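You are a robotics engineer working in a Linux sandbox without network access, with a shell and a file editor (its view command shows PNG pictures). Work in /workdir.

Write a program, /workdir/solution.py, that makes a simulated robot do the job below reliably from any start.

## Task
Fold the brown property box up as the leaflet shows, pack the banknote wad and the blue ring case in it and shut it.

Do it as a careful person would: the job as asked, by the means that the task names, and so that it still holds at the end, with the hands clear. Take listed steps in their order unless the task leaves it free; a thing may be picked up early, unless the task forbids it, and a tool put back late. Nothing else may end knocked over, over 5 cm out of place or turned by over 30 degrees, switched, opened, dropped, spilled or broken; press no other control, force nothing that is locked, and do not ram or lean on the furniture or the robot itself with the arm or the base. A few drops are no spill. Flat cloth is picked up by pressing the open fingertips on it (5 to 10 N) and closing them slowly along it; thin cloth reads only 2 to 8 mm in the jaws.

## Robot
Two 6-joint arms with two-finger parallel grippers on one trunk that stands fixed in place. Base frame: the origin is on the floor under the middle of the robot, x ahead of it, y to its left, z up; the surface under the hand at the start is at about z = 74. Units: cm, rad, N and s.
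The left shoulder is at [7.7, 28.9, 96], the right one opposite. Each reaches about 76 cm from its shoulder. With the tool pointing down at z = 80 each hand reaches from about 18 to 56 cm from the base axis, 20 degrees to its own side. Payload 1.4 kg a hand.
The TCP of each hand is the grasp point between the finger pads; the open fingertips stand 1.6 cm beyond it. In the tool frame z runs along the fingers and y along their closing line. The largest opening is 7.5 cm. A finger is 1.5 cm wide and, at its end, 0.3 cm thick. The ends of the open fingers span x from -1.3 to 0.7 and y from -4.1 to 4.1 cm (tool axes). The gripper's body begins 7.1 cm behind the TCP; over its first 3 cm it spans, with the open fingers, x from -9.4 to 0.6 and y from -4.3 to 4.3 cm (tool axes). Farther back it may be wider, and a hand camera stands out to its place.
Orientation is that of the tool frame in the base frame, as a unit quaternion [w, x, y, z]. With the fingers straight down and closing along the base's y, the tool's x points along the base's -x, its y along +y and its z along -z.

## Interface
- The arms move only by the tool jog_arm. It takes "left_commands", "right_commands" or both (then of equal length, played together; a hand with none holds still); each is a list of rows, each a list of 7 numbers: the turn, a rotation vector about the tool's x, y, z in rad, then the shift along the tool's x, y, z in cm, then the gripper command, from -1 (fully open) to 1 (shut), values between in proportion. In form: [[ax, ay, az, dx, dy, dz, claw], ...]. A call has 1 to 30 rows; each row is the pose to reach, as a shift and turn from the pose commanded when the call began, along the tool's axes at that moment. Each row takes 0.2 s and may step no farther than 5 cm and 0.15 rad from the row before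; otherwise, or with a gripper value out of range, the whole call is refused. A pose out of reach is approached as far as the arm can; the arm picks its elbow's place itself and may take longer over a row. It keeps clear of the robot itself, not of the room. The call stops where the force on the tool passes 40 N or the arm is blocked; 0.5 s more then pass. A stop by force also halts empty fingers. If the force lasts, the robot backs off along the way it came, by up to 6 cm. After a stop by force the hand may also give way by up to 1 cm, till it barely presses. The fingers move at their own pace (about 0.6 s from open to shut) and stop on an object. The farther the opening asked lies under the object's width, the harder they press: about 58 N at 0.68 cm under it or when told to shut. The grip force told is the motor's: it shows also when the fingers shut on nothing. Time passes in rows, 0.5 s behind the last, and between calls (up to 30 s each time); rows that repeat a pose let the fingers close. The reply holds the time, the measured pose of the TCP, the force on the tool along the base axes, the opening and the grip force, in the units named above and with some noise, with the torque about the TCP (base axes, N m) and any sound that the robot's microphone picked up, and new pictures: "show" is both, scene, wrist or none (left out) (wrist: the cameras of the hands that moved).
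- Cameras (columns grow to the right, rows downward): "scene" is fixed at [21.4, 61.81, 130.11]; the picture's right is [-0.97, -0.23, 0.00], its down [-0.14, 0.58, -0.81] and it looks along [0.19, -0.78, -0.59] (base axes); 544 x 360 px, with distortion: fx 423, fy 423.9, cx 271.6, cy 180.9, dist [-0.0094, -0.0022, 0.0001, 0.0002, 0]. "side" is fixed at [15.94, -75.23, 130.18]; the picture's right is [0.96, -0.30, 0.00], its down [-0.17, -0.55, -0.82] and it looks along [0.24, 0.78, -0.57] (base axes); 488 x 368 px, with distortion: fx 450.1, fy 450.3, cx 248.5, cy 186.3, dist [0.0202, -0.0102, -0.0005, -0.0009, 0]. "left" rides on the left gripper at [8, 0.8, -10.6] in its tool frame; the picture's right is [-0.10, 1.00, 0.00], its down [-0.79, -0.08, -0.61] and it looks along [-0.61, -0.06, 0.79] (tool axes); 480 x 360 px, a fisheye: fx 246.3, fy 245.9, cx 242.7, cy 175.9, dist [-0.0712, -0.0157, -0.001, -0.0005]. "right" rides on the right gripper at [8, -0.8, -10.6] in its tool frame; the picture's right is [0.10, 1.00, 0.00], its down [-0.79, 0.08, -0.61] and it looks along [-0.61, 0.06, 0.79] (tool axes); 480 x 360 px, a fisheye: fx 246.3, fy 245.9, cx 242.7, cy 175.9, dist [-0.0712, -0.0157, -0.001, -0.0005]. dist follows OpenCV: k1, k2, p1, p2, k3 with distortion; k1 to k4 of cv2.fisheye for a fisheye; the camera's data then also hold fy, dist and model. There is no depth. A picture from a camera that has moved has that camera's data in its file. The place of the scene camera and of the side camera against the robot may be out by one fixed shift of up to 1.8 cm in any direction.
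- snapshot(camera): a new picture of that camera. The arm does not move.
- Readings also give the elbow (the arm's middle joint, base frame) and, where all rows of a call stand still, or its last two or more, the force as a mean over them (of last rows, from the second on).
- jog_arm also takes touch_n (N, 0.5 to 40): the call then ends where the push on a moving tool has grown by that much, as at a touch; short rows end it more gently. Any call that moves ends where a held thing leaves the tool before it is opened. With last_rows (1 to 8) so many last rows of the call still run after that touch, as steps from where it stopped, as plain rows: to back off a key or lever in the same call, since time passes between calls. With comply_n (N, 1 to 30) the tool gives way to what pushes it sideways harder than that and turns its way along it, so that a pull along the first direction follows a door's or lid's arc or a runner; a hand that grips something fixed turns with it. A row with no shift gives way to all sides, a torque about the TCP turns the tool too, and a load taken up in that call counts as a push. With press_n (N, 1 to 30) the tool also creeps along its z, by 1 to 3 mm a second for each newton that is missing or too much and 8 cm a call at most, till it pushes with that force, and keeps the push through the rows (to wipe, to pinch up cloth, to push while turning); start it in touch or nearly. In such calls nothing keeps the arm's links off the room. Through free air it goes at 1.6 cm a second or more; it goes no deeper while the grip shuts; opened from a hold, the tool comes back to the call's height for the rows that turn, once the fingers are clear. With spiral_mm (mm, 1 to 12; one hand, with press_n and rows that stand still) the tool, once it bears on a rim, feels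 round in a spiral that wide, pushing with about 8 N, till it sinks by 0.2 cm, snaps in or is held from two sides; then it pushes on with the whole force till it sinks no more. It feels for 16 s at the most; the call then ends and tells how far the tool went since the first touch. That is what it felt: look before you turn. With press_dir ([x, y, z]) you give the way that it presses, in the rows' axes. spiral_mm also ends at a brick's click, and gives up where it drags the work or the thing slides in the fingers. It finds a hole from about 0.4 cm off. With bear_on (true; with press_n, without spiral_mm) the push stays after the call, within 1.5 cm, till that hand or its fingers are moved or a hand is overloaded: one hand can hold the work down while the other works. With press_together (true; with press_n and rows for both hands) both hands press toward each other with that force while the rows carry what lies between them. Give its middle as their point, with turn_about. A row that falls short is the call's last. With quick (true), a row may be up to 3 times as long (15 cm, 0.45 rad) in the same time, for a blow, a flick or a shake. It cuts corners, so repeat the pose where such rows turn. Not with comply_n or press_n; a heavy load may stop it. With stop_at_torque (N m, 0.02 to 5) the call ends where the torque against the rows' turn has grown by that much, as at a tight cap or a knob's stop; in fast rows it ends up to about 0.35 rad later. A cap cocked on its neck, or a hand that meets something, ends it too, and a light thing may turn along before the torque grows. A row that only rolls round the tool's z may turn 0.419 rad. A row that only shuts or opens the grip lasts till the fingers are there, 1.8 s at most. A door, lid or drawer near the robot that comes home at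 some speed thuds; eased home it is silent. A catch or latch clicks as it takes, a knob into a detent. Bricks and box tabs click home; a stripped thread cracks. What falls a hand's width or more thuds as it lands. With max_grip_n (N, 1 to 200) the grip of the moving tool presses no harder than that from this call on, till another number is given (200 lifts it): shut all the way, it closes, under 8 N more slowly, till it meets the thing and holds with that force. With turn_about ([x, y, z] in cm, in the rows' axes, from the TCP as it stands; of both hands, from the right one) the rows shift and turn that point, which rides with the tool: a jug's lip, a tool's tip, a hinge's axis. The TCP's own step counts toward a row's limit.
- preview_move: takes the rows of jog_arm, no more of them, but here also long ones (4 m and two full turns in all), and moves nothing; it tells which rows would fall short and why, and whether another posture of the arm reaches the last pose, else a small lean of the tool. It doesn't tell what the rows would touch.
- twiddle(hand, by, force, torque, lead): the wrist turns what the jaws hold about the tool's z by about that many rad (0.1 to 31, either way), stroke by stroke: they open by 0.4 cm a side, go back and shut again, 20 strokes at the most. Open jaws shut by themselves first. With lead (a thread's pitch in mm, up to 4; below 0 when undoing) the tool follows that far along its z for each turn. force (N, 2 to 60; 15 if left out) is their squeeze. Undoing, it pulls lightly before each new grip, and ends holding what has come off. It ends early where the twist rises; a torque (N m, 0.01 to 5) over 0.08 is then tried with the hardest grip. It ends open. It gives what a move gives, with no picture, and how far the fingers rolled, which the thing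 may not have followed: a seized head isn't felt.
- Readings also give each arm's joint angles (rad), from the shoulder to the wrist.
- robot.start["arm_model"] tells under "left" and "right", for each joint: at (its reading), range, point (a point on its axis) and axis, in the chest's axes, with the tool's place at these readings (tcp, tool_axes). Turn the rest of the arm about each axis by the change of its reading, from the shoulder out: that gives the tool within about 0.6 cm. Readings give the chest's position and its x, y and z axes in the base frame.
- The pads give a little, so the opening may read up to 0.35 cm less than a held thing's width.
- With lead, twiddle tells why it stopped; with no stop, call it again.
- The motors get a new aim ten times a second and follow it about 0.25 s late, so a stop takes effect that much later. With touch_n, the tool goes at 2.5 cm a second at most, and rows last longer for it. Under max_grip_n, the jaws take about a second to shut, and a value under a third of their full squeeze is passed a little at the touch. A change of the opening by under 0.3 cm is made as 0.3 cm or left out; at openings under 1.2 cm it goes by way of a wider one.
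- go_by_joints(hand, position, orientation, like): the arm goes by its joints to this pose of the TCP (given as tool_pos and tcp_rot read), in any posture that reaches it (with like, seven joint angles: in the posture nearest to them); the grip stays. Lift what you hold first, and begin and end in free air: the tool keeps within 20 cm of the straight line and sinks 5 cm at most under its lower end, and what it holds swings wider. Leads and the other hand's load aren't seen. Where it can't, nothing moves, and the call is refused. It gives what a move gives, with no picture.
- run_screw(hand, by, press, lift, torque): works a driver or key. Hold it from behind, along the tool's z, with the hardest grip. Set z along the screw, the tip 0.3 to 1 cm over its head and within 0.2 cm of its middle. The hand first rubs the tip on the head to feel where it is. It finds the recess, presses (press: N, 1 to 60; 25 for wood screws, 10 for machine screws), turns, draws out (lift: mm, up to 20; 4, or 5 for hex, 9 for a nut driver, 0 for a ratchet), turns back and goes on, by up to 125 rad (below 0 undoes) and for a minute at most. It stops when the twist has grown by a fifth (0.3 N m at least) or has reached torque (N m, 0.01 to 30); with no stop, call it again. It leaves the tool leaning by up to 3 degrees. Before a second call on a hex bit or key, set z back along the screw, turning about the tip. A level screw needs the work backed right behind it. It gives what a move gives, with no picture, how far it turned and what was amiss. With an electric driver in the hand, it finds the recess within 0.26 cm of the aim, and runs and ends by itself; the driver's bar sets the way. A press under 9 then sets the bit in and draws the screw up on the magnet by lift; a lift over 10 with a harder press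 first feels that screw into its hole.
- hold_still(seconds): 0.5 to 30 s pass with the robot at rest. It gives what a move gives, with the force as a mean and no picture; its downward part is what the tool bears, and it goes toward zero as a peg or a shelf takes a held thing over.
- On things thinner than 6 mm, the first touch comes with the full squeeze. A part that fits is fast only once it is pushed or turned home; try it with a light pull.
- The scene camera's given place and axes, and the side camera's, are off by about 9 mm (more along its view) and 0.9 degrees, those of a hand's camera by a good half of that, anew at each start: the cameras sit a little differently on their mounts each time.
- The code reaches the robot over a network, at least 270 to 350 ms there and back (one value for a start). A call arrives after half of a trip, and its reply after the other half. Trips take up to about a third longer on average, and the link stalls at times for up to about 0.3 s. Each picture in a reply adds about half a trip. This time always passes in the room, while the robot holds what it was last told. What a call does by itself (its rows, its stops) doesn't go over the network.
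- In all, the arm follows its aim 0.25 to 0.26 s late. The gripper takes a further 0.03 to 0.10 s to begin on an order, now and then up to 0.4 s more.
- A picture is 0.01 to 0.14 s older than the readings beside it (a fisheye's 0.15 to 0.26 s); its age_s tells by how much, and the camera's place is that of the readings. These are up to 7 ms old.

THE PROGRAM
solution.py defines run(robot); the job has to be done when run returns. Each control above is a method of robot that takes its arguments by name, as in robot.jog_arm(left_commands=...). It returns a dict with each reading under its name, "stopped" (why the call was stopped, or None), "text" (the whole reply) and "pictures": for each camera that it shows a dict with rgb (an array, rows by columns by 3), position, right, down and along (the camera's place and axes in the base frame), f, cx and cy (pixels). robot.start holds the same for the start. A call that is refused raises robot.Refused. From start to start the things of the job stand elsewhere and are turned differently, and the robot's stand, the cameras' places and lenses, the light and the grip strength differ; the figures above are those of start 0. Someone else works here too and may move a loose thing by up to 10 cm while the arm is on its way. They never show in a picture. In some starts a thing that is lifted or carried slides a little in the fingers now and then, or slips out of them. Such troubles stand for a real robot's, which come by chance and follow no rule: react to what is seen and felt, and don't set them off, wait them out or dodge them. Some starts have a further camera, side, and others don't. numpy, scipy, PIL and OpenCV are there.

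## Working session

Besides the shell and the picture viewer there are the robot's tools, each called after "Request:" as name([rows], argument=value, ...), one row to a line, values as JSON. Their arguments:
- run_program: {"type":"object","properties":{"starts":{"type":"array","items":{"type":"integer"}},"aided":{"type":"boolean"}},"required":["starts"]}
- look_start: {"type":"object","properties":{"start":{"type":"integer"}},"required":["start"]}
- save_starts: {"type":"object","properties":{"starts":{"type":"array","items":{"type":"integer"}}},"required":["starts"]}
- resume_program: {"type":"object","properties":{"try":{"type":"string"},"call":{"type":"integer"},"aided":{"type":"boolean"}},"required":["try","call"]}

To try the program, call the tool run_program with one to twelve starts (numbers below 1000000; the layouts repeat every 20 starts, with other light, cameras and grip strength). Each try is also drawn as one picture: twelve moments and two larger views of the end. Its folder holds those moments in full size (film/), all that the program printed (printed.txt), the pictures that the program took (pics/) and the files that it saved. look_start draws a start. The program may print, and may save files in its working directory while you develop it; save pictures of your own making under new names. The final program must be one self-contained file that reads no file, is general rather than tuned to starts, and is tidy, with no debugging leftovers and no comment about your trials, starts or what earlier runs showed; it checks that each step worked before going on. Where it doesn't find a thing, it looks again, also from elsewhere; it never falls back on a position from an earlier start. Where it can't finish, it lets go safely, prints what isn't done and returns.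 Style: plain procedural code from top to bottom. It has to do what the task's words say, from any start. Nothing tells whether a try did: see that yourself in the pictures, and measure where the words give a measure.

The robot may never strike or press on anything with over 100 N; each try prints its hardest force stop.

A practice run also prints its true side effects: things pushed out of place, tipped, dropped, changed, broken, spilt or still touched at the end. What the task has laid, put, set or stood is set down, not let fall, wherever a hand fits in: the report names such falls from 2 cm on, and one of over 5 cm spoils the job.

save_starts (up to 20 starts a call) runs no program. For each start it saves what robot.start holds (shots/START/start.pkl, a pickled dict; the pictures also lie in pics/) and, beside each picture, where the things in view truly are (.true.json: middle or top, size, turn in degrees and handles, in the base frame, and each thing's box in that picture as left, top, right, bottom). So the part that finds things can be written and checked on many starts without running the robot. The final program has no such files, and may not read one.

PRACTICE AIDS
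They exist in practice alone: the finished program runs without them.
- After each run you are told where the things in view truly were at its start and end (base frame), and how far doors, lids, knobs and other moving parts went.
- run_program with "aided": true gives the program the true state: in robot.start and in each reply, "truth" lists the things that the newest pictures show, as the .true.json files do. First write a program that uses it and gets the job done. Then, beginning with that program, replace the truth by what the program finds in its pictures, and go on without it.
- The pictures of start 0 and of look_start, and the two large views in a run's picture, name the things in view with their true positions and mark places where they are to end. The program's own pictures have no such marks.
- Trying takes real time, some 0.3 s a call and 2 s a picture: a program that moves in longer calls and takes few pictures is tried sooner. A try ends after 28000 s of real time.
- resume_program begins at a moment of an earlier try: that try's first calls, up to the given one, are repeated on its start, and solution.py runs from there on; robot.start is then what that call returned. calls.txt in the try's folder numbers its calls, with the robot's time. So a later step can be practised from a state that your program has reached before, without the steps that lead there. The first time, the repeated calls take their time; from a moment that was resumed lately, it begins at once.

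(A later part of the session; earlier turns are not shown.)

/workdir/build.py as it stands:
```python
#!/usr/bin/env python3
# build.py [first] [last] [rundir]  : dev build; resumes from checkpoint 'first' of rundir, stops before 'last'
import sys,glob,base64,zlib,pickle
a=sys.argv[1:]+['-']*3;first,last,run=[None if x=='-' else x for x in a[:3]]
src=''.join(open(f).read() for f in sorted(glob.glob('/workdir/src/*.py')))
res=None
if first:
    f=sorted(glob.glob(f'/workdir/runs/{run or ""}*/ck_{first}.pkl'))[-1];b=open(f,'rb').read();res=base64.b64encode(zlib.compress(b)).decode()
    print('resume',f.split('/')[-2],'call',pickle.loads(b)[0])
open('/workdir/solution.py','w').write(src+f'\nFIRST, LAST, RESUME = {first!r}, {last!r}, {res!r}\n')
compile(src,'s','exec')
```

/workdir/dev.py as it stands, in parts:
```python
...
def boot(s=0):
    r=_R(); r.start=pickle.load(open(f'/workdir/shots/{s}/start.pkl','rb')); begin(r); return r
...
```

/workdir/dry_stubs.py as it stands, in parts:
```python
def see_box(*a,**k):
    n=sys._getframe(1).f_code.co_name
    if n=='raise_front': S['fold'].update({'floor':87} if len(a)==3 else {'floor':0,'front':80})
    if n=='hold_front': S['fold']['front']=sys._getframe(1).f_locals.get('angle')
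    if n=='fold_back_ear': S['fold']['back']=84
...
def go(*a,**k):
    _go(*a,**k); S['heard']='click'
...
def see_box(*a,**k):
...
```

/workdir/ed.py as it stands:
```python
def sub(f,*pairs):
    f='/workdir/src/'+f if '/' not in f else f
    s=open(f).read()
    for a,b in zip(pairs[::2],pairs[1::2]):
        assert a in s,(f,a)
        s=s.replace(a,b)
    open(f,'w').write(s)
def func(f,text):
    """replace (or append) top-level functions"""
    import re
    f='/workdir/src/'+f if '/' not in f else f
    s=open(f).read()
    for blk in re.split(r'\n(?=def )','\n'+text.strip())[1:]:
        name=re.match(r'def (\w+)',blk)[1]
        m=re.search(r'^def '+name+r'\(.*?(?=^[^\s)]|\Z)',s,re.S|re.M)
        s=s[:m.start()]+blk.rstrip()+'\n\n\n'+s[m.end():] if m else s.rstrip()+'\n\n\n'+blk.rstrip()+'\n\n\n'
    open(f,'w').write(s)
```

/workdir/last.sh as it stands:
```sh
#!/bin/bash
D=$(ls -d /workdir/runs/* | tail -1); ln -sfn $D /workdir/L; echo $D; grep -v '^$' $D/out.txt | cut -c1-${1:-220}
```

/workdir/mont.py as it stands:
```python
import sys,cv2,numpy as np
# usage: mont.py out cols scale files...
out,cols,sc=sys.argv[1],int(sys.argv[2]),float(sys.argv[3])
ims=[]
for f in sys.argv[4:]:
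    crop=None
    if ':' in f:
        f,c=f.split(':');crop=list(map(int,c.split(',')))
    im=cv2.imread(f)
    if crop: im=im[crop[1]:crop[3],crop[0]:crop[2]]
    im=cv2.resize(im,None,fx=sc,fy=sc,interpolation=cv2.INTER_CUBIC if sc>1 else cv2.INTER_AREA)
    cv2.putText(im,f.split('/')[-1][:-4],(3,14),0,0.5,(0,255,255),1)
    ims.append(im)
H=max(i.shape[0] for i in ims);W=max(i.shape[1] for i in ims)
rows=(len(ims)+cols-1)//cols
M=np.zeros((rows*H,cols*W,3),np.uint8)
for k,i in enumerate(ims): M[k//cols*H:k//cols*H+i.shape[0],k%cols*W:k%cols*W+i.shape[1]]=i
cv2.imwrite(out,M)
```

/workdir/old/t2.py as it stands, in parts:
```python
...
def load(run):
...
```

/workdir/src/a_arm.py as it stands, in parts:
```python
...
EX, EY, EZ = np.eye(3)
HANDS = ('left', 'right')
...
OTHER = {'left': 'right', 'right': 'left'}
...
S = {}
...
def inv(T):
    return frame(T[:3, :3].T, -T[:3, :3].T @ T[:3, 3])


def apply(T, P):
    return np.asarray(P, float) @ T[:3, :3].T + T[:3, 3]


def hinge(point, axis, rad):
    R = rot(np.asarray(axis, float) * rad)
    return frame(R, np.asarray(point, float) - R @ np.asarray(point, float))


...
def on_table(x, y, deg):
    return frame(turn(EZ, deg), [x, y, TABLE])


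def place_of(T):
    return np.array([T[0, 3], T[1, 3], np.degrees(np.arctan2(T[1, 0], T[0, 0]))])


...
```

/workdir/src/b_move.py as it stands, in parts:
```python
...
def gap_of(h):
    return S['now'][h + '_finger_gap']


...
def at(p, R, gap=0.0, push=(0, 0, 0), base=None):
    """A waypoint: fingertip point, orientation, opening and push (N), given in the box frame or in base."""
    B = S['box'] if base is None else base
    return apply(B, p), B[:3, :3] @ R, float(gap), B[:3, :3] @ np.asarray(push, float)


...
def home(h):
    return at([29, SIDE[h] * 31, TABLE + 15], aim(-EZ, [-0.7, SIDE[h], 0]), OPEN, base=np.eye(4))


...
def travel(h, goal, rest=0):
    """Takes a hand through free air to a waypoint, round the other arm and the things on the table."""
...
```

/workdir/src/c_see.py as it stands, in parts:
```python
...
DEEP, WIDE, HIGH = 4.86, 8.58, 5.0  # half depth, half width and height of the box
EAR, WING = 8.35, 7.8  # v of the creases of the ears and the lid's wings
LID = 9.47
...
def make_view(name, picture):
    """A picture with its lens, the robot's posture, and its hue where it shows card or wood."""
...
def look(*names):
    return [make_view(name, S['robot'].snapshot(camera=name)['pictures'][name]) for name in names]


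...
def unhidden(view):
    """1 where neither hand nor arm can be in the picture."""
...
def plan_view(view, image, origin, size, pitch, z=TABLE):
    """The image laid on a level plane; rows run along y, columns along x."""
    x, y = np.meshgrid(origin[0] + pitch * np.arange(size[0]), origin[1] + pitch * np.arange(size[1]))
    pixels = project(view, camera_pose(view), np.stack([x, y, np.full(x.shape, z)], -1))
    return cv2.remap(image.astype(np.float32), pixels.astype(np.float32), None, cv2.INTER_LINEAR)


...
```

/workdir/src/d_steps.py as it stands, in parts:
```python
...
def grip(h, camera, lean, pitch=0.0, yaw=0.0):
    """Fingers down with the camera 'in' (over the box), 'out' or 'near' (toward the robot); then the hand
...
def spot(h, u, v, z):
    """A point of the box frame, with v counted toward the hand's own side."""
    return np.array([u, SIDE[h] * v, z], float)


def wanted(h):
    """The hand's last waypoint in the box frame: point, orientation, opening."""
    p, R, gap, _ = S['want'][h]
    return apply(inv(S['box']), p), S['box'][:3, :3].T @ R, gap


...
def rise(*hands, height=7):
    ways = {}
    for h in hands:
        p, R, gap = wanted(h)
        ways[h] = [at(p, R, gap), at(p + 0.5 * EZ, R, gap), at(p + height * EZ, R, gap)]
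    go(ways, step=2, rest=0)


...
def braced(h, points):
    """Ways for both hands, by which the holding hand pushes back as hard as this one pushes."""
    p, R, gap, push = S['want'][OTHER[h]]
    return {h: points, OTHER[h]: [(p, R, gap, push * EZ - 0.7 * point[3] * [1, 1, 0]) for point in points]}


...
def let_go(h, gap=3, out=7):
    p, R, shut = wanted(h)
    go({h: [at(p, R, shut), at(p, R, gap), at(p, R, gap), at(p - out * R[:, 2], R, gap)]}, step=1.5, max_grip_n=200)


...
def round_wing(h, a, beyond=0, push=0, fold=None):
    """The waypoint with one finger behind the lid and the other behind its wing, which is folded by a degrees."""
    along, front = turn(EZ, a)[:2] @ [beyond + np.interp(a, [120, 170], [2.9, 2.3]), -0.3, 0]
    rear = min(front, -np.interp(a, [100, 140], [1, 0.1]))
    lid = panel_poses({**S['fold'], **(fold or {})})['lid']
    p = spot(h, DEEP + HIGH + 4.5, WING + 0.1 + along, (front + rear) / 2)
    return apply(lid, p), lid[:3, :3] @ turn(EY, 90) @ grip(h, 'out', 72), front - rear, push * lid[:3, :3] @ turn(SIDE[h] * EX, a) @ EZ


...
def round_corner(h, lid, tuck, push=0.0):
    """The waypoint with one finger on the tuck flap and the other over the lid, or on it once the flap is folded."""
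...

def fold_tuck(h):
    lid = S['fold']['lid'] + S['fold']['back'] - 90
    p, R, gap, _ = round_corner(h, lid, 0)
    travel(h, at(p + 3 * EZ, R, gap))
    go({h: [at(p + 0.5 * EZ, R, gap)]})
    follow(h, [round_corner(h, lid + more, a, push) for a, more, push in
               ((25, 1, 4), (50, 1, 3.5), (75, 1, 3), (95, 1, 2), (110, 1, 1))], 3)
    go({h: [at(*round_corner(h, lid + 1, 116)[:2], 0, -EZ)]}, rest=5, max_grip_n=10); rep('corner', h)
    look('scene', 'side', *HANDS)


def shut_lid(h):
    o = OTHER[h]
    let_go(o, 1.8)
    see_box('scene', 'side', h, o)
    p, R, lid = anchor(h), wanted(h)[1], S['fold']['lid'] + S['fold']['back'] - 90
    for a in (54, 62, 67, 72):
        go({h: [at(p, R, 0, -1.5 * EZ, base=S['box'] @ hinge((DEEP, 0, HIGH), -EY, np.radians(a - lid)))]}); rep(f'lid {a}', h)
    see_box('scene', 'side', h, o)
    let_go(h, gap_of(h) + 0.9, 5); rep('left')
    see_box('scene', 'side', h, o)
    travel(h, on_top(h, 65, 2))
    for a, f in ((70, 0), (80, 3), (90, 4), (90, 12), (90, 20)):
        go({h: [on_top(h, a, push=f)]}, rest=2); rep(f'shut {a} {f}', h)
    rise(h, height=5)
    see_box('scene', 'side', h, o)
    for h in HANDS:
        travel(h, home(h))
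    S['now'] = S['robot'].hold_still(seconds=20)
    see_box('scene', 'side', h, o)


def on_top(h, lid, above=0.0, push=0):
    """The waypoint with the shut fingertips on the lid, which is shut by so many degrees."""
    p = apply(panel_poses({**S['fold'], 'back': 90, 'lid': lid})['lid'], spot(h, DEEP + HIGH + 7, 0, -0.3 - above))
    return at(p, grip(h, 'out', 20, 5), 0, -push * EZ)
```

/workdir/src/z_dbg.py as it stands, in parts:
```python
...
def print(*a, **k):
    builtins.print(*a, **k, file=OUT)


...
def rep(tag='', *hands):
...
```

```bash
cd /workdir
cat > _e.py <<'E'
from ed import *
func('d_steps.py','''
def fold_tuck(h):
    o = OTHER[h]
    p, R, _ = wanted(o)
    travel(h, home(h))
    S['box'] = on_table(41, 4, 15)
    go({o: [at(p, R, 0, -EZ)]}, rest=0)
    go({o: [at(p, R, 0, -5 * EZ)]})
    see_box('scene', 'side', h, o)
    lid = S['fold']['lid'] + S['fold']['back'] - 90
    p, R, gap, _ = round_corner(h, lid, 0)
    travel(h, at(p + 3 * EZ, R, gap))
    go({h: [at(p + 0.5 * EZ, R, gap)]})
    for a, push in ((25, 3.5), (50, 3.5), (75, 3.5), (95, 3), (114, 3)):
        go(braced(h, [at(*round_corner(h, lid + 1, a, push))])); rep(f'tuck {a}', h)
    look('scene', 'side', *HANDS)


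def shut_lid(h):
    o = OTHER[h]
    held, lid = {k: S['want'][k] for k in HANDS}, S['fold']['lid'] + S['fold']['back'] - 90
    for a in (54, 62, 69):
        T = S['box'] @ hinge((DEEP, 0, HIGH), -EY, np.radians(a - lid)) @ inv(S['box'])
        go({k: [at(*held[k][:3], base=T)[:3] + held[k][3:]] for k in HANDS}); rep(f'lid {a}', h, o)
    go({k: [at(*wanted(k), -EZ)] for k in HANDS})
    let_go(o, 1.4); rep('o left')
    let_go(h, gap_of(h) + 0.5, 5); rep('left')
    see_box('scene', 'side', h, o)
    travel(h, on_top(h, 65, 2))
    for a, f in ((70, 0), (80, 3), (90, 4), (90, 12)):
        go({h: [on_top(h, a, push=f)]}, rest=2); rep(f'shut {a} {f}', h)
    rise(h, height=5)
    see_box('scene', 'side', h, o)
    for h in HANDS:
        travel(h, home(h))
    S['now'] = S['robot'].hold_still(seconds=20)
    see_box('scene', 'side', h, o)
''')
sub('d_steps.py',"DEEP + HIGH + 4.5, WING","DEEP + HIGH + 4.9, WING")
E
python3 _e.py;./build.py tuck end 054; ./dry.py | cut -c1-130 | tail -14
```

```text
resume 054_start13 call 320
('r', 'fold_wings:1190') room*10,arm,slab,table,hand,box [ 2.64 14.27  5.22  3.32 10.65  0.  ]
('r', 'fold_tuck:1211') room*10,arm,slab,table,hand,box [ 2.83 31.25  6.81  3.4  23.91  0.  ]
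('r', 'fold_tuck:1212') room*10,arm,slab,table,hand,box [ 2.83 31.25 15.65  3.4  23.91  0.  ]
('l', 'fold_tuck:1219') room*10,arm,slab,table,hand,box [ 9.45 10.12 14.92  8.49  6.07  0.  ]
('r', 'fold_tuck:1219') room*10,arm,slab,table,hand,box [ 2.83 10.12 15.34  3.4   7.1   0.  ]
('l', 'shut_lid:1228') room*10,arm,slab,table,hand,box [ 6.04 10.13  8.7   4.72  6.01  0.  ]
('r', 'shut_lid:1228') room*10,arm,slab,table,hand,box [ 1.69 10.15  9.16  3.14  7.05  0.  ]
('l', 'shut_lid:1229') room*10,arm,slab,table,hand,box [ 6.04 10.35  8.75  4.72  6.07  0.  ]
('r', 'let_go:1112<shut_lid:1230') room*10,arm,slab,table,hand,box [ 1.2  10.35 10.27  3.14  6.95  0.37]
('l', 'let_go:1112<shut_lid:1231') room*10,arm,slab,table,hand,box [ 5.32 16.07  8.28  4.56 10.55  0.  ]
('l', 'shut_lid:1235') room*10,arm,slab,table,hand,box [10.35 11.81 13.61  5.22  8.41  0.  ]
('l', 'rise:810<shut_lid:1236') room*10,arm,slab,table,hand,box [10.13 11.82 14.34  5.22  8.3   0.  ]
call:1307 < shut_lid:1240 < <lambda>:1252 AttributeError("type object 'R' has no attribute 'hold_still'")
 dry done
```

Request:
resume_program(try="054_start13", call=320, aided=true)

```text
start 13: the program ran to its end; ended at 782 s after 86 calls; force stops 0; side effects: none; picture: runs/061_start13/film.png
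truly, at the start (base frame, cm): brown property box middle [31.1, -2.1, 74.1], turned -105.0 degrees; banknote wad middle [44.8, 27.8, 74.9], turned 92.0 degrees; brown property box inside top [31.5, -2.2, 74.2], turned -105.0 degrees; blue ring case middle [43.9, -28.7, 75.2], turned 85.0 degrees; brown property box right back ear middle [35.4, -14.0, 74.1], turned to 0.0 degrees (shut 90.0, open 0.0); brown property box right lid wing middle [42.9, -15.1, 74.1], turned to 0.0 degrees (shut 90.0, open 0.0); brown property box right inner wall middle [26.9, -18.0, 74.1], turned to -0.0 degrees (shut 90.0, open 0.0); brown property box right wall top middle [27.6, -15.5, 74.1], turned to -0.0 degrees (shut 90.0, open 0.0); brown property box right outer wall middle [28.3, -12.8, 74.1], turned to -0.0 degrees (shut 90.0, open 0.0); brown property box left front ear middle [26.8, 9.8, 74.1], turned to -0.0 degrees (shut 90.0, open 0.0); brown property box left outer wall middle [33.9, 8.7, 74.1], turned to -0.0 degrees (shut 90.0, open 0.0); brown property box left wall top middle [34.6, 11.3, 74.1], turned to -0.0 degrees (shut 90.0, open 0.0); brown property box back wall middle [38.2, -3.9, 74.1], turned to -0.0 degrees (shut 90.0, open 0.0); brown property box lid middle [45.2, -5.8, 74.1], turned to -0.0 degrees (shut 90.0, open 0.0); brown property box front wall middle [24.0, -0.2, 74.1], turned to 0.0 degrees (shut 90.0, open 0.0); brown property box left inner wall middle [35.3, 13.9, 74.1], turned to -0.0 degrees (shut 90.0, open 0.0)
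truly, at the end (base frame, cm): brown property box middle [46.9, 3.5, 74.1], turned -81.0 degrees; banknote wad middle [46.1, 6.6, 75.1], turned 99.0 degrees; brown property box inside top [47.3, 3.6, 74.2], turned -81.0 degrees; blue ring case middle [47.0, 0.2, 75.4], turned 100.0 degrees; brown property box left wall top middle [45.7, 11.8, 79.1], turned to 82.2 degrees (shut 90.0, open 0.0); brown property box left lid wing middle [46.6, 10.9, 82.3], turned to 103.2 degrees (shut 90.0, open 0.0); brown property box left outer wall middle [45.6, 12.0, 76.6], turned to 89.5 degrees (shut 90.0, open 0.0); brown property box left inner wall middle [45.7, 11.5, 76.7], turned to 96.9 degrees (shut 90.0, open 0.0); brown property box tuck flap middle [44.7, 3.1, 86.8], turned to 66.2 degrees (shut 90.0, open 0.0); brown property box right wall top middle [48.2, -4.8, 79.1], turned to 81.9 degrees (shut 90.0, open 0.0); brown property box right lid wing middle [48.8, -3.6, 82.3], turned to 103.3 degrees (shut 90.0, open 0.0); brown property box front wall middle [42.1, 2.8, 76.6], turned to 89.4 degrees (shut 90.0, open 0.0); brown property box right outer wall middle [48.2, -5.0, 76.6], turned to 89.5 degrees (shut 90.0, open 0.0); brown property box lid middle [49.3, 3.9, 83.1], turned to 31.7 degrees (shut 90.0, open 0.0); brown property box right inner wall middle [48.2, -4.5, 76.7], turned to 97.2 degrees (shut 90.0, open 0.0); brown property box back wall middle [51.7, 4.2, 76.6], turned to 90.0 degrees (shut 90.0, open 0.0)
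truly, parts that move: brown property box right back ear turns from 90 (shut) to 0 (open) degrees: 0 at the start, 0 to 0 on the way, 0 at the end; brown property box right lid wing turns from 90 (shut) to 0 (open) degrees: 0 at the start, -1 to 172 on the way, 103.3 at the end; brown property box right inner wall turns from 90 (shut) to 0 (open) degrees: -0 at the start, -0 to 97.4 on the way, 97.2 at the end; brown property box right wall top turns from 90 (shut) to 0 (open) degrees: -0 at the start, -0 to 81.9 on the way, 81.9 at the end; brown property box right outer wall turns from 90 (shut) to 0 (open) degrees: -0 at the start, -0 to 89.5 on the way, 89.5 at the end; brown property box left front ear turns from 90 (shut) to 0 (open) degrees: -0 at the start, -0 to -0 on the way, -0 at the end; brown property box left outer wall turns from 90 (shut) to 0 (open) degrees: -0 at the start, -0 to 89.5 on the way, 89.5 at the end; brown property box left wall top turns from 90 (shut) to 0 (open) degrees: -0 at the start, -0 to 82.2 on the way, 82.2 at the end
```

```bash
cd /workdir && ./last.sh 200 | tail -30
```

```text
[351] f [ 4.13 -8.2   9.99] err [ 0.12 -0.02  0.01] g3.98/0.1 F[ 0.4  2.5 -0.6] RW=85.7
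[352] f [ 4.05 -7.09  9.99] err [ 0.12 -0.12 -0.  ] g3.67/0.1 F[ 1.6  3.  -0.5] RW=107
[353] f [ 4.12 -6.19  9.99] err [ 0.03 -0.05  0.  ] g2.37/0.1 F[ 1.5  2.9 -0.7] RW=132
[354] f [ 4.47 -5.78  9.98] err [ 0.14 -0.2  -0.03] g1.38/0.2 F[ 1.2  2.8 -0.4] box [37.2, 0.6, 74.1] y1 t0 RW=153
[355] clamped box [37.1, 0.6, 74.1] y1 t0 RW=172 | r tip [ 4.89 -5.93  9.93] err [-0.05 -0.32 -0.05] gap 0.39
[356] lid back=91.4 lid=43.5 | l tip [1.17 5.8  8.28] err [-0.18  0.19 -0.21] gap 0.34 | r tip [ 1.28 -5.9   8.39] err [-0.07 -0.29 -0.11] gap 0.34
[361] see box [37.4, 0.7, 74.2] y0 t1 LW=103
[361] after tuck 
[361] == before tuck2
[368] see box [41.4, 4.8, 74.3] y14 t1 
[371] tuck 25 box [41.3, 4.7, 74.1] y15 t0 lid=45.7 tuck=24.9 | l tip [-2.36  2.55 13.56] err [-0.32  0.05 -0.14] gap 5.49
[372] tuck 50 tuck=50.3 | l tip [-2.38  2.61 12.12] err [-0.21  0.11 -0.25] gap 5.77
[373] tuck 75 lid=46.6 tuck=77.1 | l tip [-2.02  2.75 10.71] err [-0.02  0.25 -0.27] gap 5.49
[374] tuck 95 box [41.4, 4.8, 74.1] y15 t0 tuck=97.8 | l tip [-1.49  2.81  9.98] err [ 0.17  0.31 -0.02] gap 4.71
[375] tuck 114 box [41.5, 4.8, 74.1] y14 t0 tuck=115 | l tip [-1.11  2.75  9.58] err [0.11 0.25 0.27] gap 3.82
[379] after tuck2 back=90.1
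[379] == before shut
[380] lid 54 box [41.6, 4.8, 74.1] y14 t0 back=91 lid=54.4 | l tip [-1.61  2.76  8.53] err [0.21 0.26 0.23] gap 3.82 | r tip [ 0.88 -5.98  7.83] err [ 0.21 -0.07 -0.04] gap 0.34
[381] lid 62 lid=62 | l tip [-2.04  2.76  7.28] err [ 0.17  0.26 -0.06] gap 3.82 | r tip [ 0.56 -6.08  7.26] err [ 0.25 -0.17  0.  ] gap 0.34
[382] lid 69 lid=68.8 | l tip [-2.24  2.69  6.41] err [ 0.21  0.19 -0.05] gap 3.82 | r tip [ 0.29 -6.04  6.69] err [ 0.23 -0.13 -0.  ] gap 0.34
[384] o left box [41.6, 4.8, 74.1] y13 t0 RW=103 tuck=110
[385] left box [41.8, 4.9, 74.1] y13 t0 lid=41.2 tuck=67.9
[391] shut 70 0 box [46.7, 3.6, 74.1] y9 t0 lid=34.3 | l tip [-1.47 -0.04  7.93] err [ 0.12 -0.04  0.11] gap 0.0
[392] shut 80 3  | l tip [-2.6   0.89  5.63] err [-0.64  0.89 -1.03] gap 0.0
[393] shut 90 4  | l tip [-2.93  1.25  4.16] err [-0.79  1.25 -1.29] gap 0.0
[394] shut 90 12 lid=38.8 | l tip [-4.91  3.74  2.07] err [-2.77  3.74 -3.38] gap 0.0
[399] see box [46.9, 3.5, 74.1] y9 t0 back=90 lid=31.7 tuck=66.2
[406] after shut 
[406] == before end
[406] cpu 1.74
```

```bash
cd /workdir && cat > _e.py <<'E'
from ed import *
func('d_steps.py','''
def straddle(h, near, far):
    """The waypoint that puts the two fingertips at these places (u, z) over the box."""
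    (u, z), (du, dz) = np.add(near, far) / 2, np.subtract(far, near)
    return spot(h, u, 2.5, z), grip(h, 'out', 25, np.degrees(np.arctan2(dz, du))), np.hypot(du, dz)


def shut_lid(h):
    o = OTHER[h]
    held, lid = {k: S['want'][k] for k in HANDS}, S['fold']['lid'] + S['fold']['back'] - 90
    for a in (54, 62, 69):
        T = S['box'] @ hinge((DEEP, 0, HIGH), -EY, np.radians(a - lid)) @ inv(S['box'])
        go({k: [at(*held[k][:3], base=T)[:3] + held[k][3:]] for k in HANDS}); rep(f'lid {a}', h, o)
    go({k: [at(*wanted(k), -EZ)] for k in HANDS})
    let_go(o, 1.4); rep('o left')
    for near, far, push in (((-4.6, 5.7), (-1.1, 7), 2), ((-5.6, 6.1), (-1.3, 6.3), 3), ((-6, 6.3), (-1.5, 5.15), 3), ((-6, 6.3), (-1.5, 5.15), 8)):
        go({h: [at(*straddle(h, near, far), -push * EZ)]}); rep(f'shut', h)
    rise(h, height=5)
    see_box('scene', 'side', h, o)
    for h in HANDS:
        travel(h, home(h))
    S['now'] = S['robot'].hold_still(seconds=20)
    see_box('scene', 'side', h, o)
''')
E
python3 _e.py;./build.py shut end 061; ./dry.py | cut -c1-130 | tail -8
```

```text
resume 061_start13 call 379
('l', 'shut_lid:1228') room*10,arm,slab,table,hand,box [ 5.97 10.42  9.21  4.91  6.22  0.  ]
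('l', 'shut_lid:1229') room*10,arm,slab,table,hand,box [ 5.97 10.59  9.24  4.91  6.28  0.  ]
('l', 'shut_lid:1232') room*10,arm,slab,table,hand,box [ 6.36 14.94 10.75  4.83 10.68  0.  ]
('l', 'rise:810<shut_lid:1233') room*10,arm,slab,table,hand,box [ 8.15 15.13 16.81  4.83 10.68  0.  ]
call:1312 < shut_lid:1237 < <lambda>:1257 AttributeError("type object 'R' has no attribute 'hold_still'")
 dry done
```

Request:
resume_program(try="061_start13", call=379, aided=true)

```text
start 13: the program ran to its end; ended at 774 s after 21 calls; force stops 0; side effects: none; picture: runs/062_start13/film.png
truly, at the start (base frame, cm): brown property box middle [31.1, -2.1, 74.1], turned -105.0 degrees; banknote wad middle [44.8, 27.8, 74.9], turned 92.0 degrees; brown property box inside top [31.5, -2.2, 74.2], turned -105.0 degrees; blue ring case middle [43.9, -28.7, 75.2], turned 85.0 degrees; brown property box right back ear middle [35.4, -14.0, 74.1], turned to 0.0 degrees (shut 90.0, open 0.0); brown property box right lid wing middle [42.9, -15.1, 74.1], turned to 0.0 degrees (shut 90.0, open 0.0); brown property box right inner wall middle [26.9, -18.0, 74.1], turned to -0.0 degrees (shut 90.0, open 0.0); brown property box right wall top middle [27.6, -15.5, 74.1], turned to -0.0 degrees (shut 90.0, open 0.0); brown property box right outer wall middle [28.3, -12.8, 74.1], turned to -0.0 degrees (shut 90.0, open 0.0); brown property box left front ear middle [26.8, 9.8, 74.1], turned to -0.0 degrees (shut 90.0, open 0.0); brown property box left outer wall middle [33.9, 8.7, 74.1], turned to -0.0 degrees (shut 90.0, open 0.0); brown property box left wall top middle [34.6, 11.3, 74.1], turned to -0.0 degrees (shut 90.0, open 0.0); brown property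 box back wall middle [38.2, -3.9, 74.1], turned to -0.0 degrees (shut 90.0, open 0.0); brown property box lid middle [45.2, -5.8, 74.1], turned to -0.0 degrees (shut 90.0, open 0.0); brown property box front wall middle [24.0, -0.2, 74.1], turned to 0.0 degrees (shut 90.0, open 0.0); brown property box left inner wall middle [35.3, 13.9, 74.1], turned to -0.0 degrees (shut 90.0, open 0.0)
truly, at the end (base frame, cm): brown property box left wall top middle [39.2, 13.1, 79.1], turned to 82.2 degrees (shut 90.0, open 0.0); brown property box left outer wall middle [39.1, 13.4, 76.6], turned to 89.5 degrees (shut 90.0, open 0.0); brown property box left inner wall middle [39.3, 12.9, 76.7], turned to 96.9 degrees (shut 90.0, open 0.0); brown property box left lid wing middle [39.4, 12.1, 77.1], turned to 103.3 degrees (shut 90.0, open 0.0); brown property box lid middle [41.3, 5.0, 78.9], turned to 91.2 degrees (shut 90.0, open 0.0); brown property box front wall middle [36.6, 3.8, 76.6], turned to 89.2 degrees (shut 90.0, open 0.0); brown property box right wall top middle [43.4, -3.1, 79.1], turned to 81.7 degrees (shut 90.0, open 0.0); brown property box back wall middle [45.9, 6.2, 76.6], turned to 91.3 degrees (shut 90.0, open 0.0); brown property box right outer wall middle [43.5, -3.3, 76.6], turned to 89.5 degrees (shut 90.0, open 0.0); brown property box right inner wall middle [43.3, -2.8, 76.7], turned to 97.4 degrees (shut 90.0, open 0.0)
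truly, parts that move: brown property box right back ear turns from 90 (shut) to 0 (open) degrees: 0 at the start, 0 to 0 on the way, 0 at the end; brown property box right lid wing turns from 90 (shut) to 0 (open) degrees: 0 at the start, -1 to 172 on the way, 103.3 at the end; brown property box right inner wall turns from 90 (shut) to 0 (open) degrees: -0 at the start, -0 to 97.4 on the way, 97.4 at the end; brown property box right wall top turns from 90 (shut) to 0 (open) degrees: -0 at the start, -0 to 81.7 on the way, 81.7 at the end; brown property box right outer wall turns from 90 (shut) to 0 (open) degrees: -0 at the start, -0 to 89.5 on the way, 89.5 at the end; brown property box left front ear turns from 90 (shut) to 0 (open) degrees: -0 at the start, -0 to -0 on the way, -0 at the end; brown property box left outer wall turns from 90 (shut) to 0 (open) degrees: -0 at the start, -0 to 89.5 on the way, 89.5 at the end; brown property box left wall top turns from 90 (shut) to 0 (open) degrees: -0 at the start, -0 to 82.2 on the way, 82.2 at the end
```

```bash
cd /workdir && ./last.sh 200 | tail -30
```

```text
/workdir/runs/062_start13
[379] == before shut
[380] lid 54 box [41.6, 4.8, 74.1] y14 t0 back=91 front=89.5 LI=96.9 LO=89.5 LT=82.2 LW=103 lid=54.4 RI=97.4 RO=89.5 RT=81.7 RW=172 tuck=115 | l tip [-1.61  2.76  8.53] err [0.21 0.26 0.23] gap 3.82 |
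[381] lid 62 lid=62.1 | l tip [-1.97  2.76  7.36] err [0.24 0.26 0.02] gap 3.82 | r tip [ 0.54 -6.    7.23] err [ 0.23 -0.09 -0.03] gap 0.34
[382] lid 69 lid=68.7 | l tip [-2.26  2.69  6.35] err [ 0.18  0.19 -0.11] gap 3.82 | r tip [ 0.33 -6.06  6.7 ] err [ 0.26 -0.15  0.  ] gap 0.34
[384] o left box [41.7, 4.8, 74.1] y13 t0 RW=103 tuck=110
[385] shut box [41.6, 4.8, 74.1] y14 t0 lid=73.7 tuck=101 | l tip [-2.89  2.57  6.27] err [-0.04  0.07 -0.08] gap 3.72
[386] shut box [41.6, 4.9, 74.1] y14 t0 lid=82.4 tuck=96.2 | l tip [-3.32  2.68  5.85] err [ 0.13  0.18 -0.35] gap 4.19
[387] shut box [41.3, 5.0, 74.1] y15 t0 lid=91.2 tuck=88.3 | l tip [-3.59  2.95  5.65] err [ 0.16  0.45 -0.07] gap 4.47
[388] shut  | l tip [-3.57  2.82  5.65] err [ 0.18  0.32 -0.07] gap 4.47
[400] after shut
[400] == before end
[400] cpu 0.54
```

```bash
cd /workdir; f=$(ls L/pics/*.png | tail -10 | head -8); python3 mont.py m.png 4 0.8 $f; cp -r src old/src_062
```

```text
(no output)
```

View /workdir/m.png

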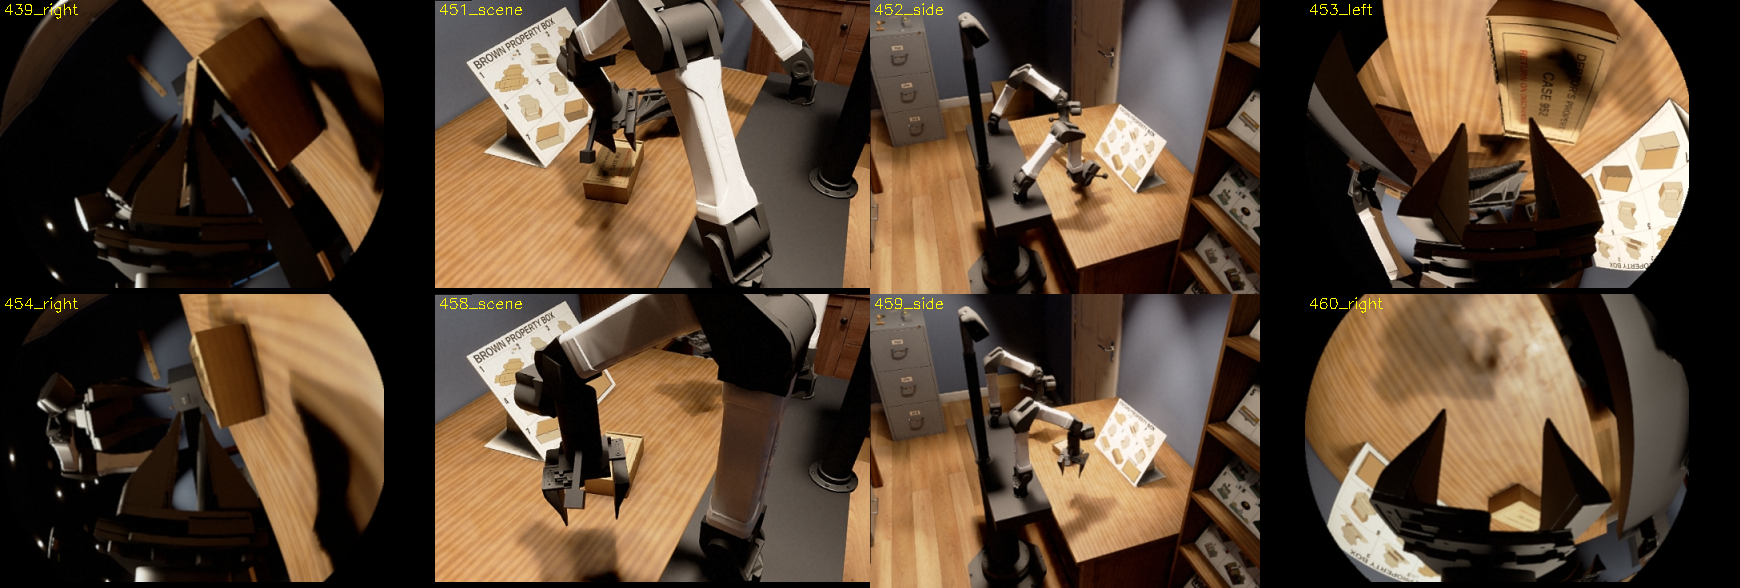

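```bash
cd /workdir && cat > t.py <<'E'
from dev import *
import glob
names=set()
for s in range(20):
    T={}
    for f in glob.glob(f'shots/{s}/pics/*.true.json'):
        j=json.load(open(f)); 
        for t in (j if isinstance(j,list) else j['things']): T[t['name']]=t
    names|=set(T)
    b=T['brown property box'];B=on_table(*b['centre'][:2],b['yaw']+90)
    o=[]
    for n,t in T.items():
        if not n.startswith('brown'): o.append(f"{n[:5]} {t['centre'][:2]} uv{apply(inv(B),t['centre'])[:2].round(0)} y{t['yaw']-b['yaw']-90:.0f} {t['size']}")
    print(s,place_of(B).round(0),len(glob.glob(f'shots/{s}/pics/*.png')),*sorted(o))
print([n for n in names if not n.startswith('brown')])
E
python3 t.py; python3 mont.py m.png 5 0.72 $(for s in $(seq 0 19); do ls shots/$s/pics/*scene.png; done)
```

```text
0 [30. -4. -6.] 4 bankn [39.2, 22.2] uv[ 6. 27.] y140 [5.2, 6.6, 1.8] blue  [37.3, -38.3] uv[ 10. -33.] y89 [4.6, 4.6, 2.4]
1 [ 38.   2. -17.] 4 bankn [44.1, 24.2] uv[-1. 23.] y-46 [5.2, 6.6, 1.8] blue  [49.2, -31.3] uv[ 20. -28.] y79 [4.6, 4.6, 2.4]
2 [ 42. -11. -25.] 4 bankn [58.1, 13.2] uv[ 4. 29.] y195 [5.2, 6.6, 1.8] blue  [55.9, -44.2] uv[ 26. -24.] y96 [4.6, 4.6, 2.4]
3 [ 27. -19. -11.] 4 bankn [36.7, 18.0] uv[ 2. 38.] y87 [5.2, 6.6, 1.8] blue  [39.6, -41.8] uv[ 16. -20.] y90 [4.6, 4.6, 2.4]
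4 [ 37. -12.  37.] 4 bankn [47.5, 13.0] uv[24. 13.] y-106 [5.2, 6.6, 1.8] blue  [45.3, -44.3] uv[-13. -31.] y28 [4.6, 4.6, 2.4]
5 [26.  2. 39.] 4 bankn [33.9, 26.9] uv[21. 15.] y78 [5.2, 6.6, 1.8] blue  [41.0, -33.2] uv[-11. -37.] y47 [4.6, 4.6, 2.4]
6 [ 32.  -1. -26.] 4 bankn [45.6, 31.3] uv[-2. 35.] y-66 [5.2, 6.6, 1.8] blue  [44.6, -25.8] uv[ 23. -16.] y138 [4.6, 4.6, 2.4]
7 [ 49.  10. -22.] 4 bankn [53.9, 34.6] uv[-5. 25.] y169 [5.2, 6.6, 1.8] blue  [56.7, -23.6] uv[ 19. -28.] y139 [4.6, 4.6, 2.4]
8 [ 48. -10.  -5.] 4 bankn [48.6, 21.7] uv[-2. 31.] y-53 [5.2, 6.6, 1.8] blue  [55.2, -30.7] uv[  9. -20.] y71 [4.6, 4.6, 2.4]
9 [38. 14.  1.] 4 bankn [43.9, 34.0] uv[ 6. 20.] y-24 [5.2, 6.6, 1.8] blue  [50.2, -18.7] uv[ 11. -33.] y116 [4.6, 4.6, 2.4]
10 [ 41.  -8. -18.] 4 bankn [50.8, 20.9] uv[ 1. 30.] y118 [5.2, 6.6, 1.8] blue  [49.7, -38.1] uv[ 18. -26.] y105 [4.6, 4.6, 2.4]
11 [ 38. -10.  -1.] 4 bankn [52.8, 23.2] uv[14. 34.] y-57 [5.2, 6.6, 1.8] blue  [45.7, -34.1] uv[  8. -24.] y109 [4.6, 4.6, 2.4]
12 [27. 13.  6.] 4 bankn [36.2, 35.5] uv[11. 21.] y13 [5.2, 6.6, 1.8] blue  [40.3, -24.3] uv[  9. -39.] y62 [4.6, 4.6, 2.4]
13 [ 31.  -2. -15.] 4 bankn [44.8, 27.8] uv[ 5. 32.] y107 [5.2, 6.6, 1.8] blue  [43.9, -28.7] uv[ 19. -22.] y100 [4.6, 4.6, 2.4]
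14 [ 35. -15. -19.] 4 bankn [47.6, 11.7] uv[ 3. 29.] y-148 [5.2, 6.6, 1.8] blue  [43.6, -44.7] uv[ 18. -25.] y102 [4.6, 4.6, 2.4]
15 [ 32. -13.  29.] 4 bankn [37.9, 12.3] uv[18. 19.] y-21 [5.2, 6.6, 1.8] blue  [36.9, -39.9] uv[ -8. -26.] y69 [4.6, 4.6, 2.4]
16 [50. -9. 32.] 4 bankn [58.0, 23.6] uv[24. 23.] y123 [5.2, 6.6, 1.8] blue  [58.9, -32.4] uv[ -5. -25.] y53 [4.6, 4.6, 2.4]
17 [ 42. -18. -22.] 4 bankn [52.8, 17.3] uv[-3. 37.] y-26 [5.2, 6.6, 1.8] blue  [55.4, -43.8] uv[ 22. -19.] y101 [4.6, 4.6, 2.4]
18 [33. -3. 32.] 4 bankn [46.9, 32.8] uv[31. 23.] y-155 [5.2, 6.6, 1.8] blue  [42.0, -26.6] uv[ -5. -25.] y82 [4.6, 4.6, 2.4]
19 [ 34.   9. -36.] 4 bankn [46.7, 34.5] uv[-5. 29.] y-86 [5.2, 6.6, 1.8] blue  [39.9, -29.4] uv[ 27. -27.] y114 [4.6, 4.6, 2.4]
['banknote wad', 'blue ring case']
```

View /workdir/m.png

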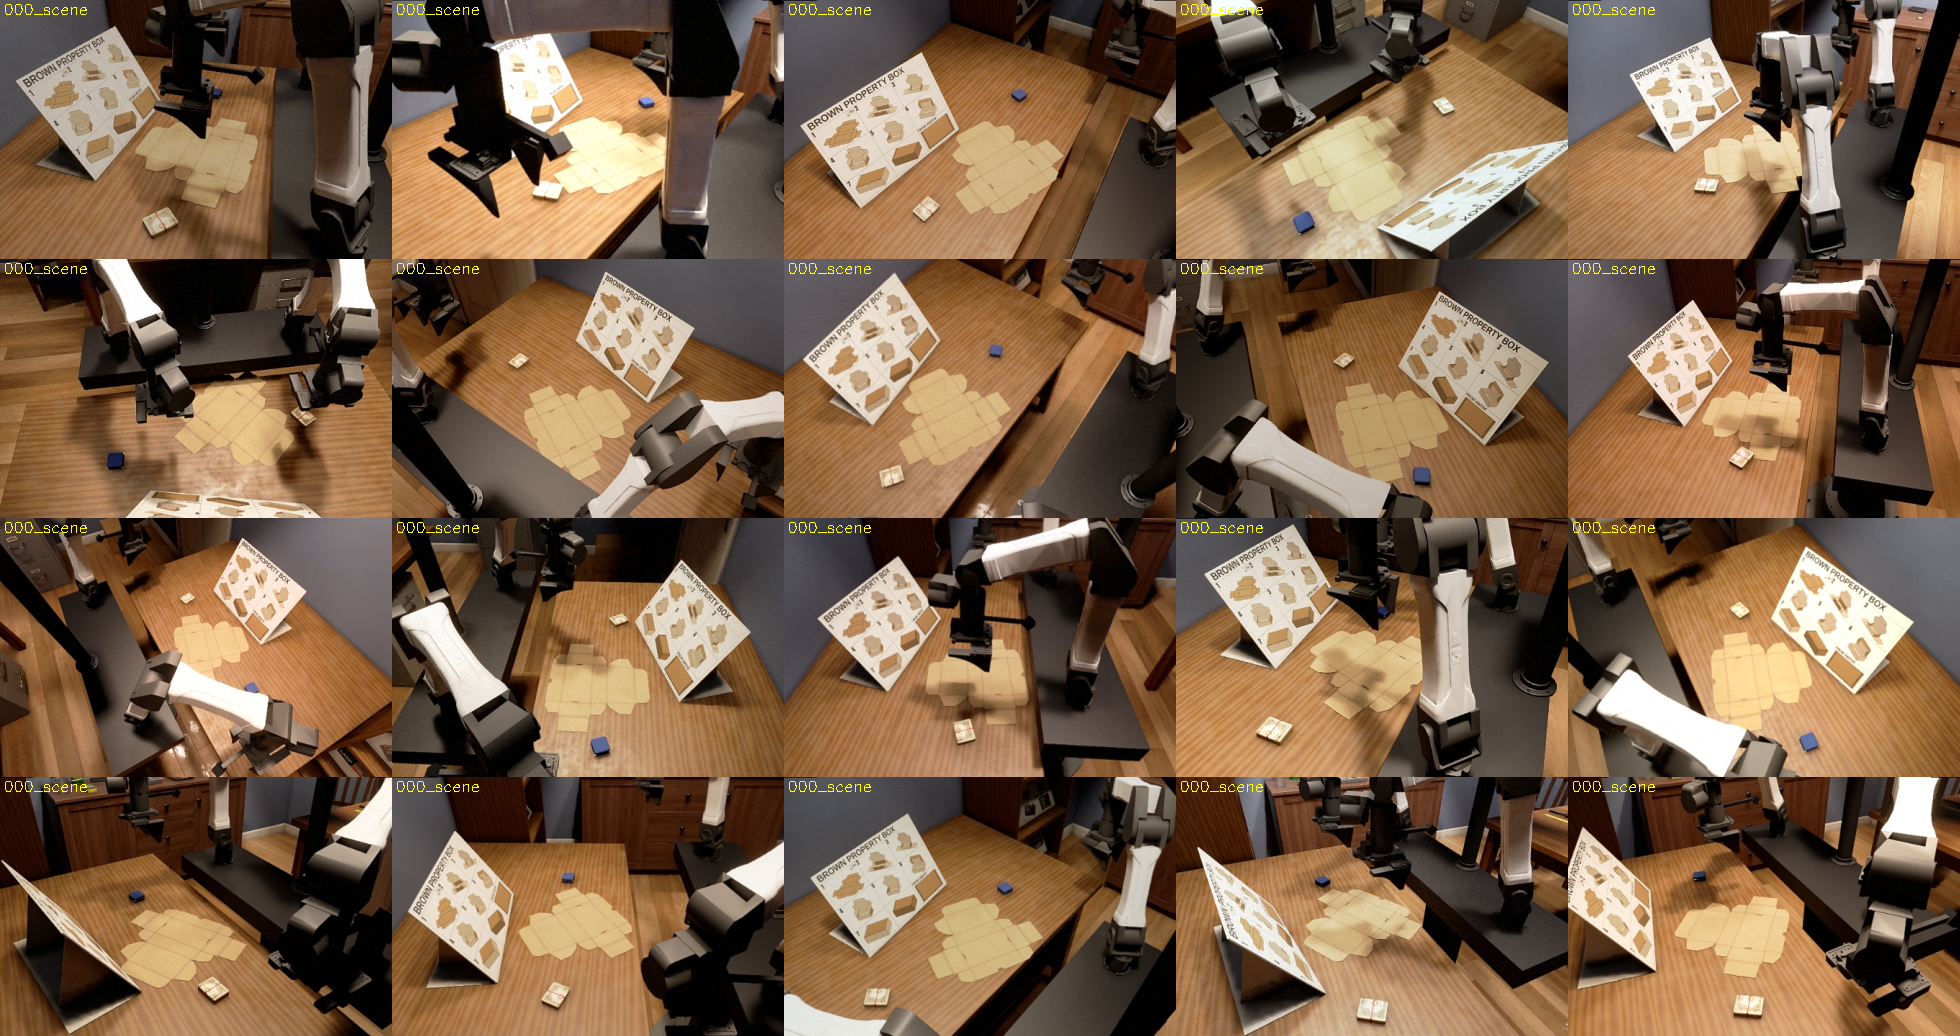

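```bash
cd /workdir && cat > t.py <<'E'
from dev import *
import glob
ims=[]
for s in range(20):
    r=boot(s)
    pv=[]
    for n in ('scene','side'):
        if n not in r.start['pictures']: continue
        v=make_view(n,r.start['pictures'][n])
        ok=plan_view(v,unhidden(v),(10,-65),(160,260),0.5)>.99
        pv.append((plan_view(v,v['rgb'],(10,-65),(160,260),0.5),ok))
    w=[o[...,None]*1.0+1e-3*(p.sum(2,keepdims=True)>0) for p,o in pv]
    im=(sum(p*k for (p,o),k in zip(pv,w))/(sum(w)+1e-9)).astype(np.uint8)[...,::-1]
    im=np.ascontiguousarray(im.transpose(1,0,2)[::-1,::-1]);im=cv2.resize(im,None,fx=1.5,fy=1.5)
    for x in range(20,90,10):
        for y in range(-60,61,10): cv2.circle(im,(int((65-y)*3),int((90-x)*3)),2 if x in(40,) and y==0 else 1,(0,255,0),-1)
    cv2.putText(im,str(s),(3,14),0,0.5,(0,255,255),1);ims.append(im)
cv2.imwrite('m.png',np.vstack([np.hstack(ims[i:i+5]) for i in range(0,20,5)]))
E
python3 t.py
```

```text
(no output)
```

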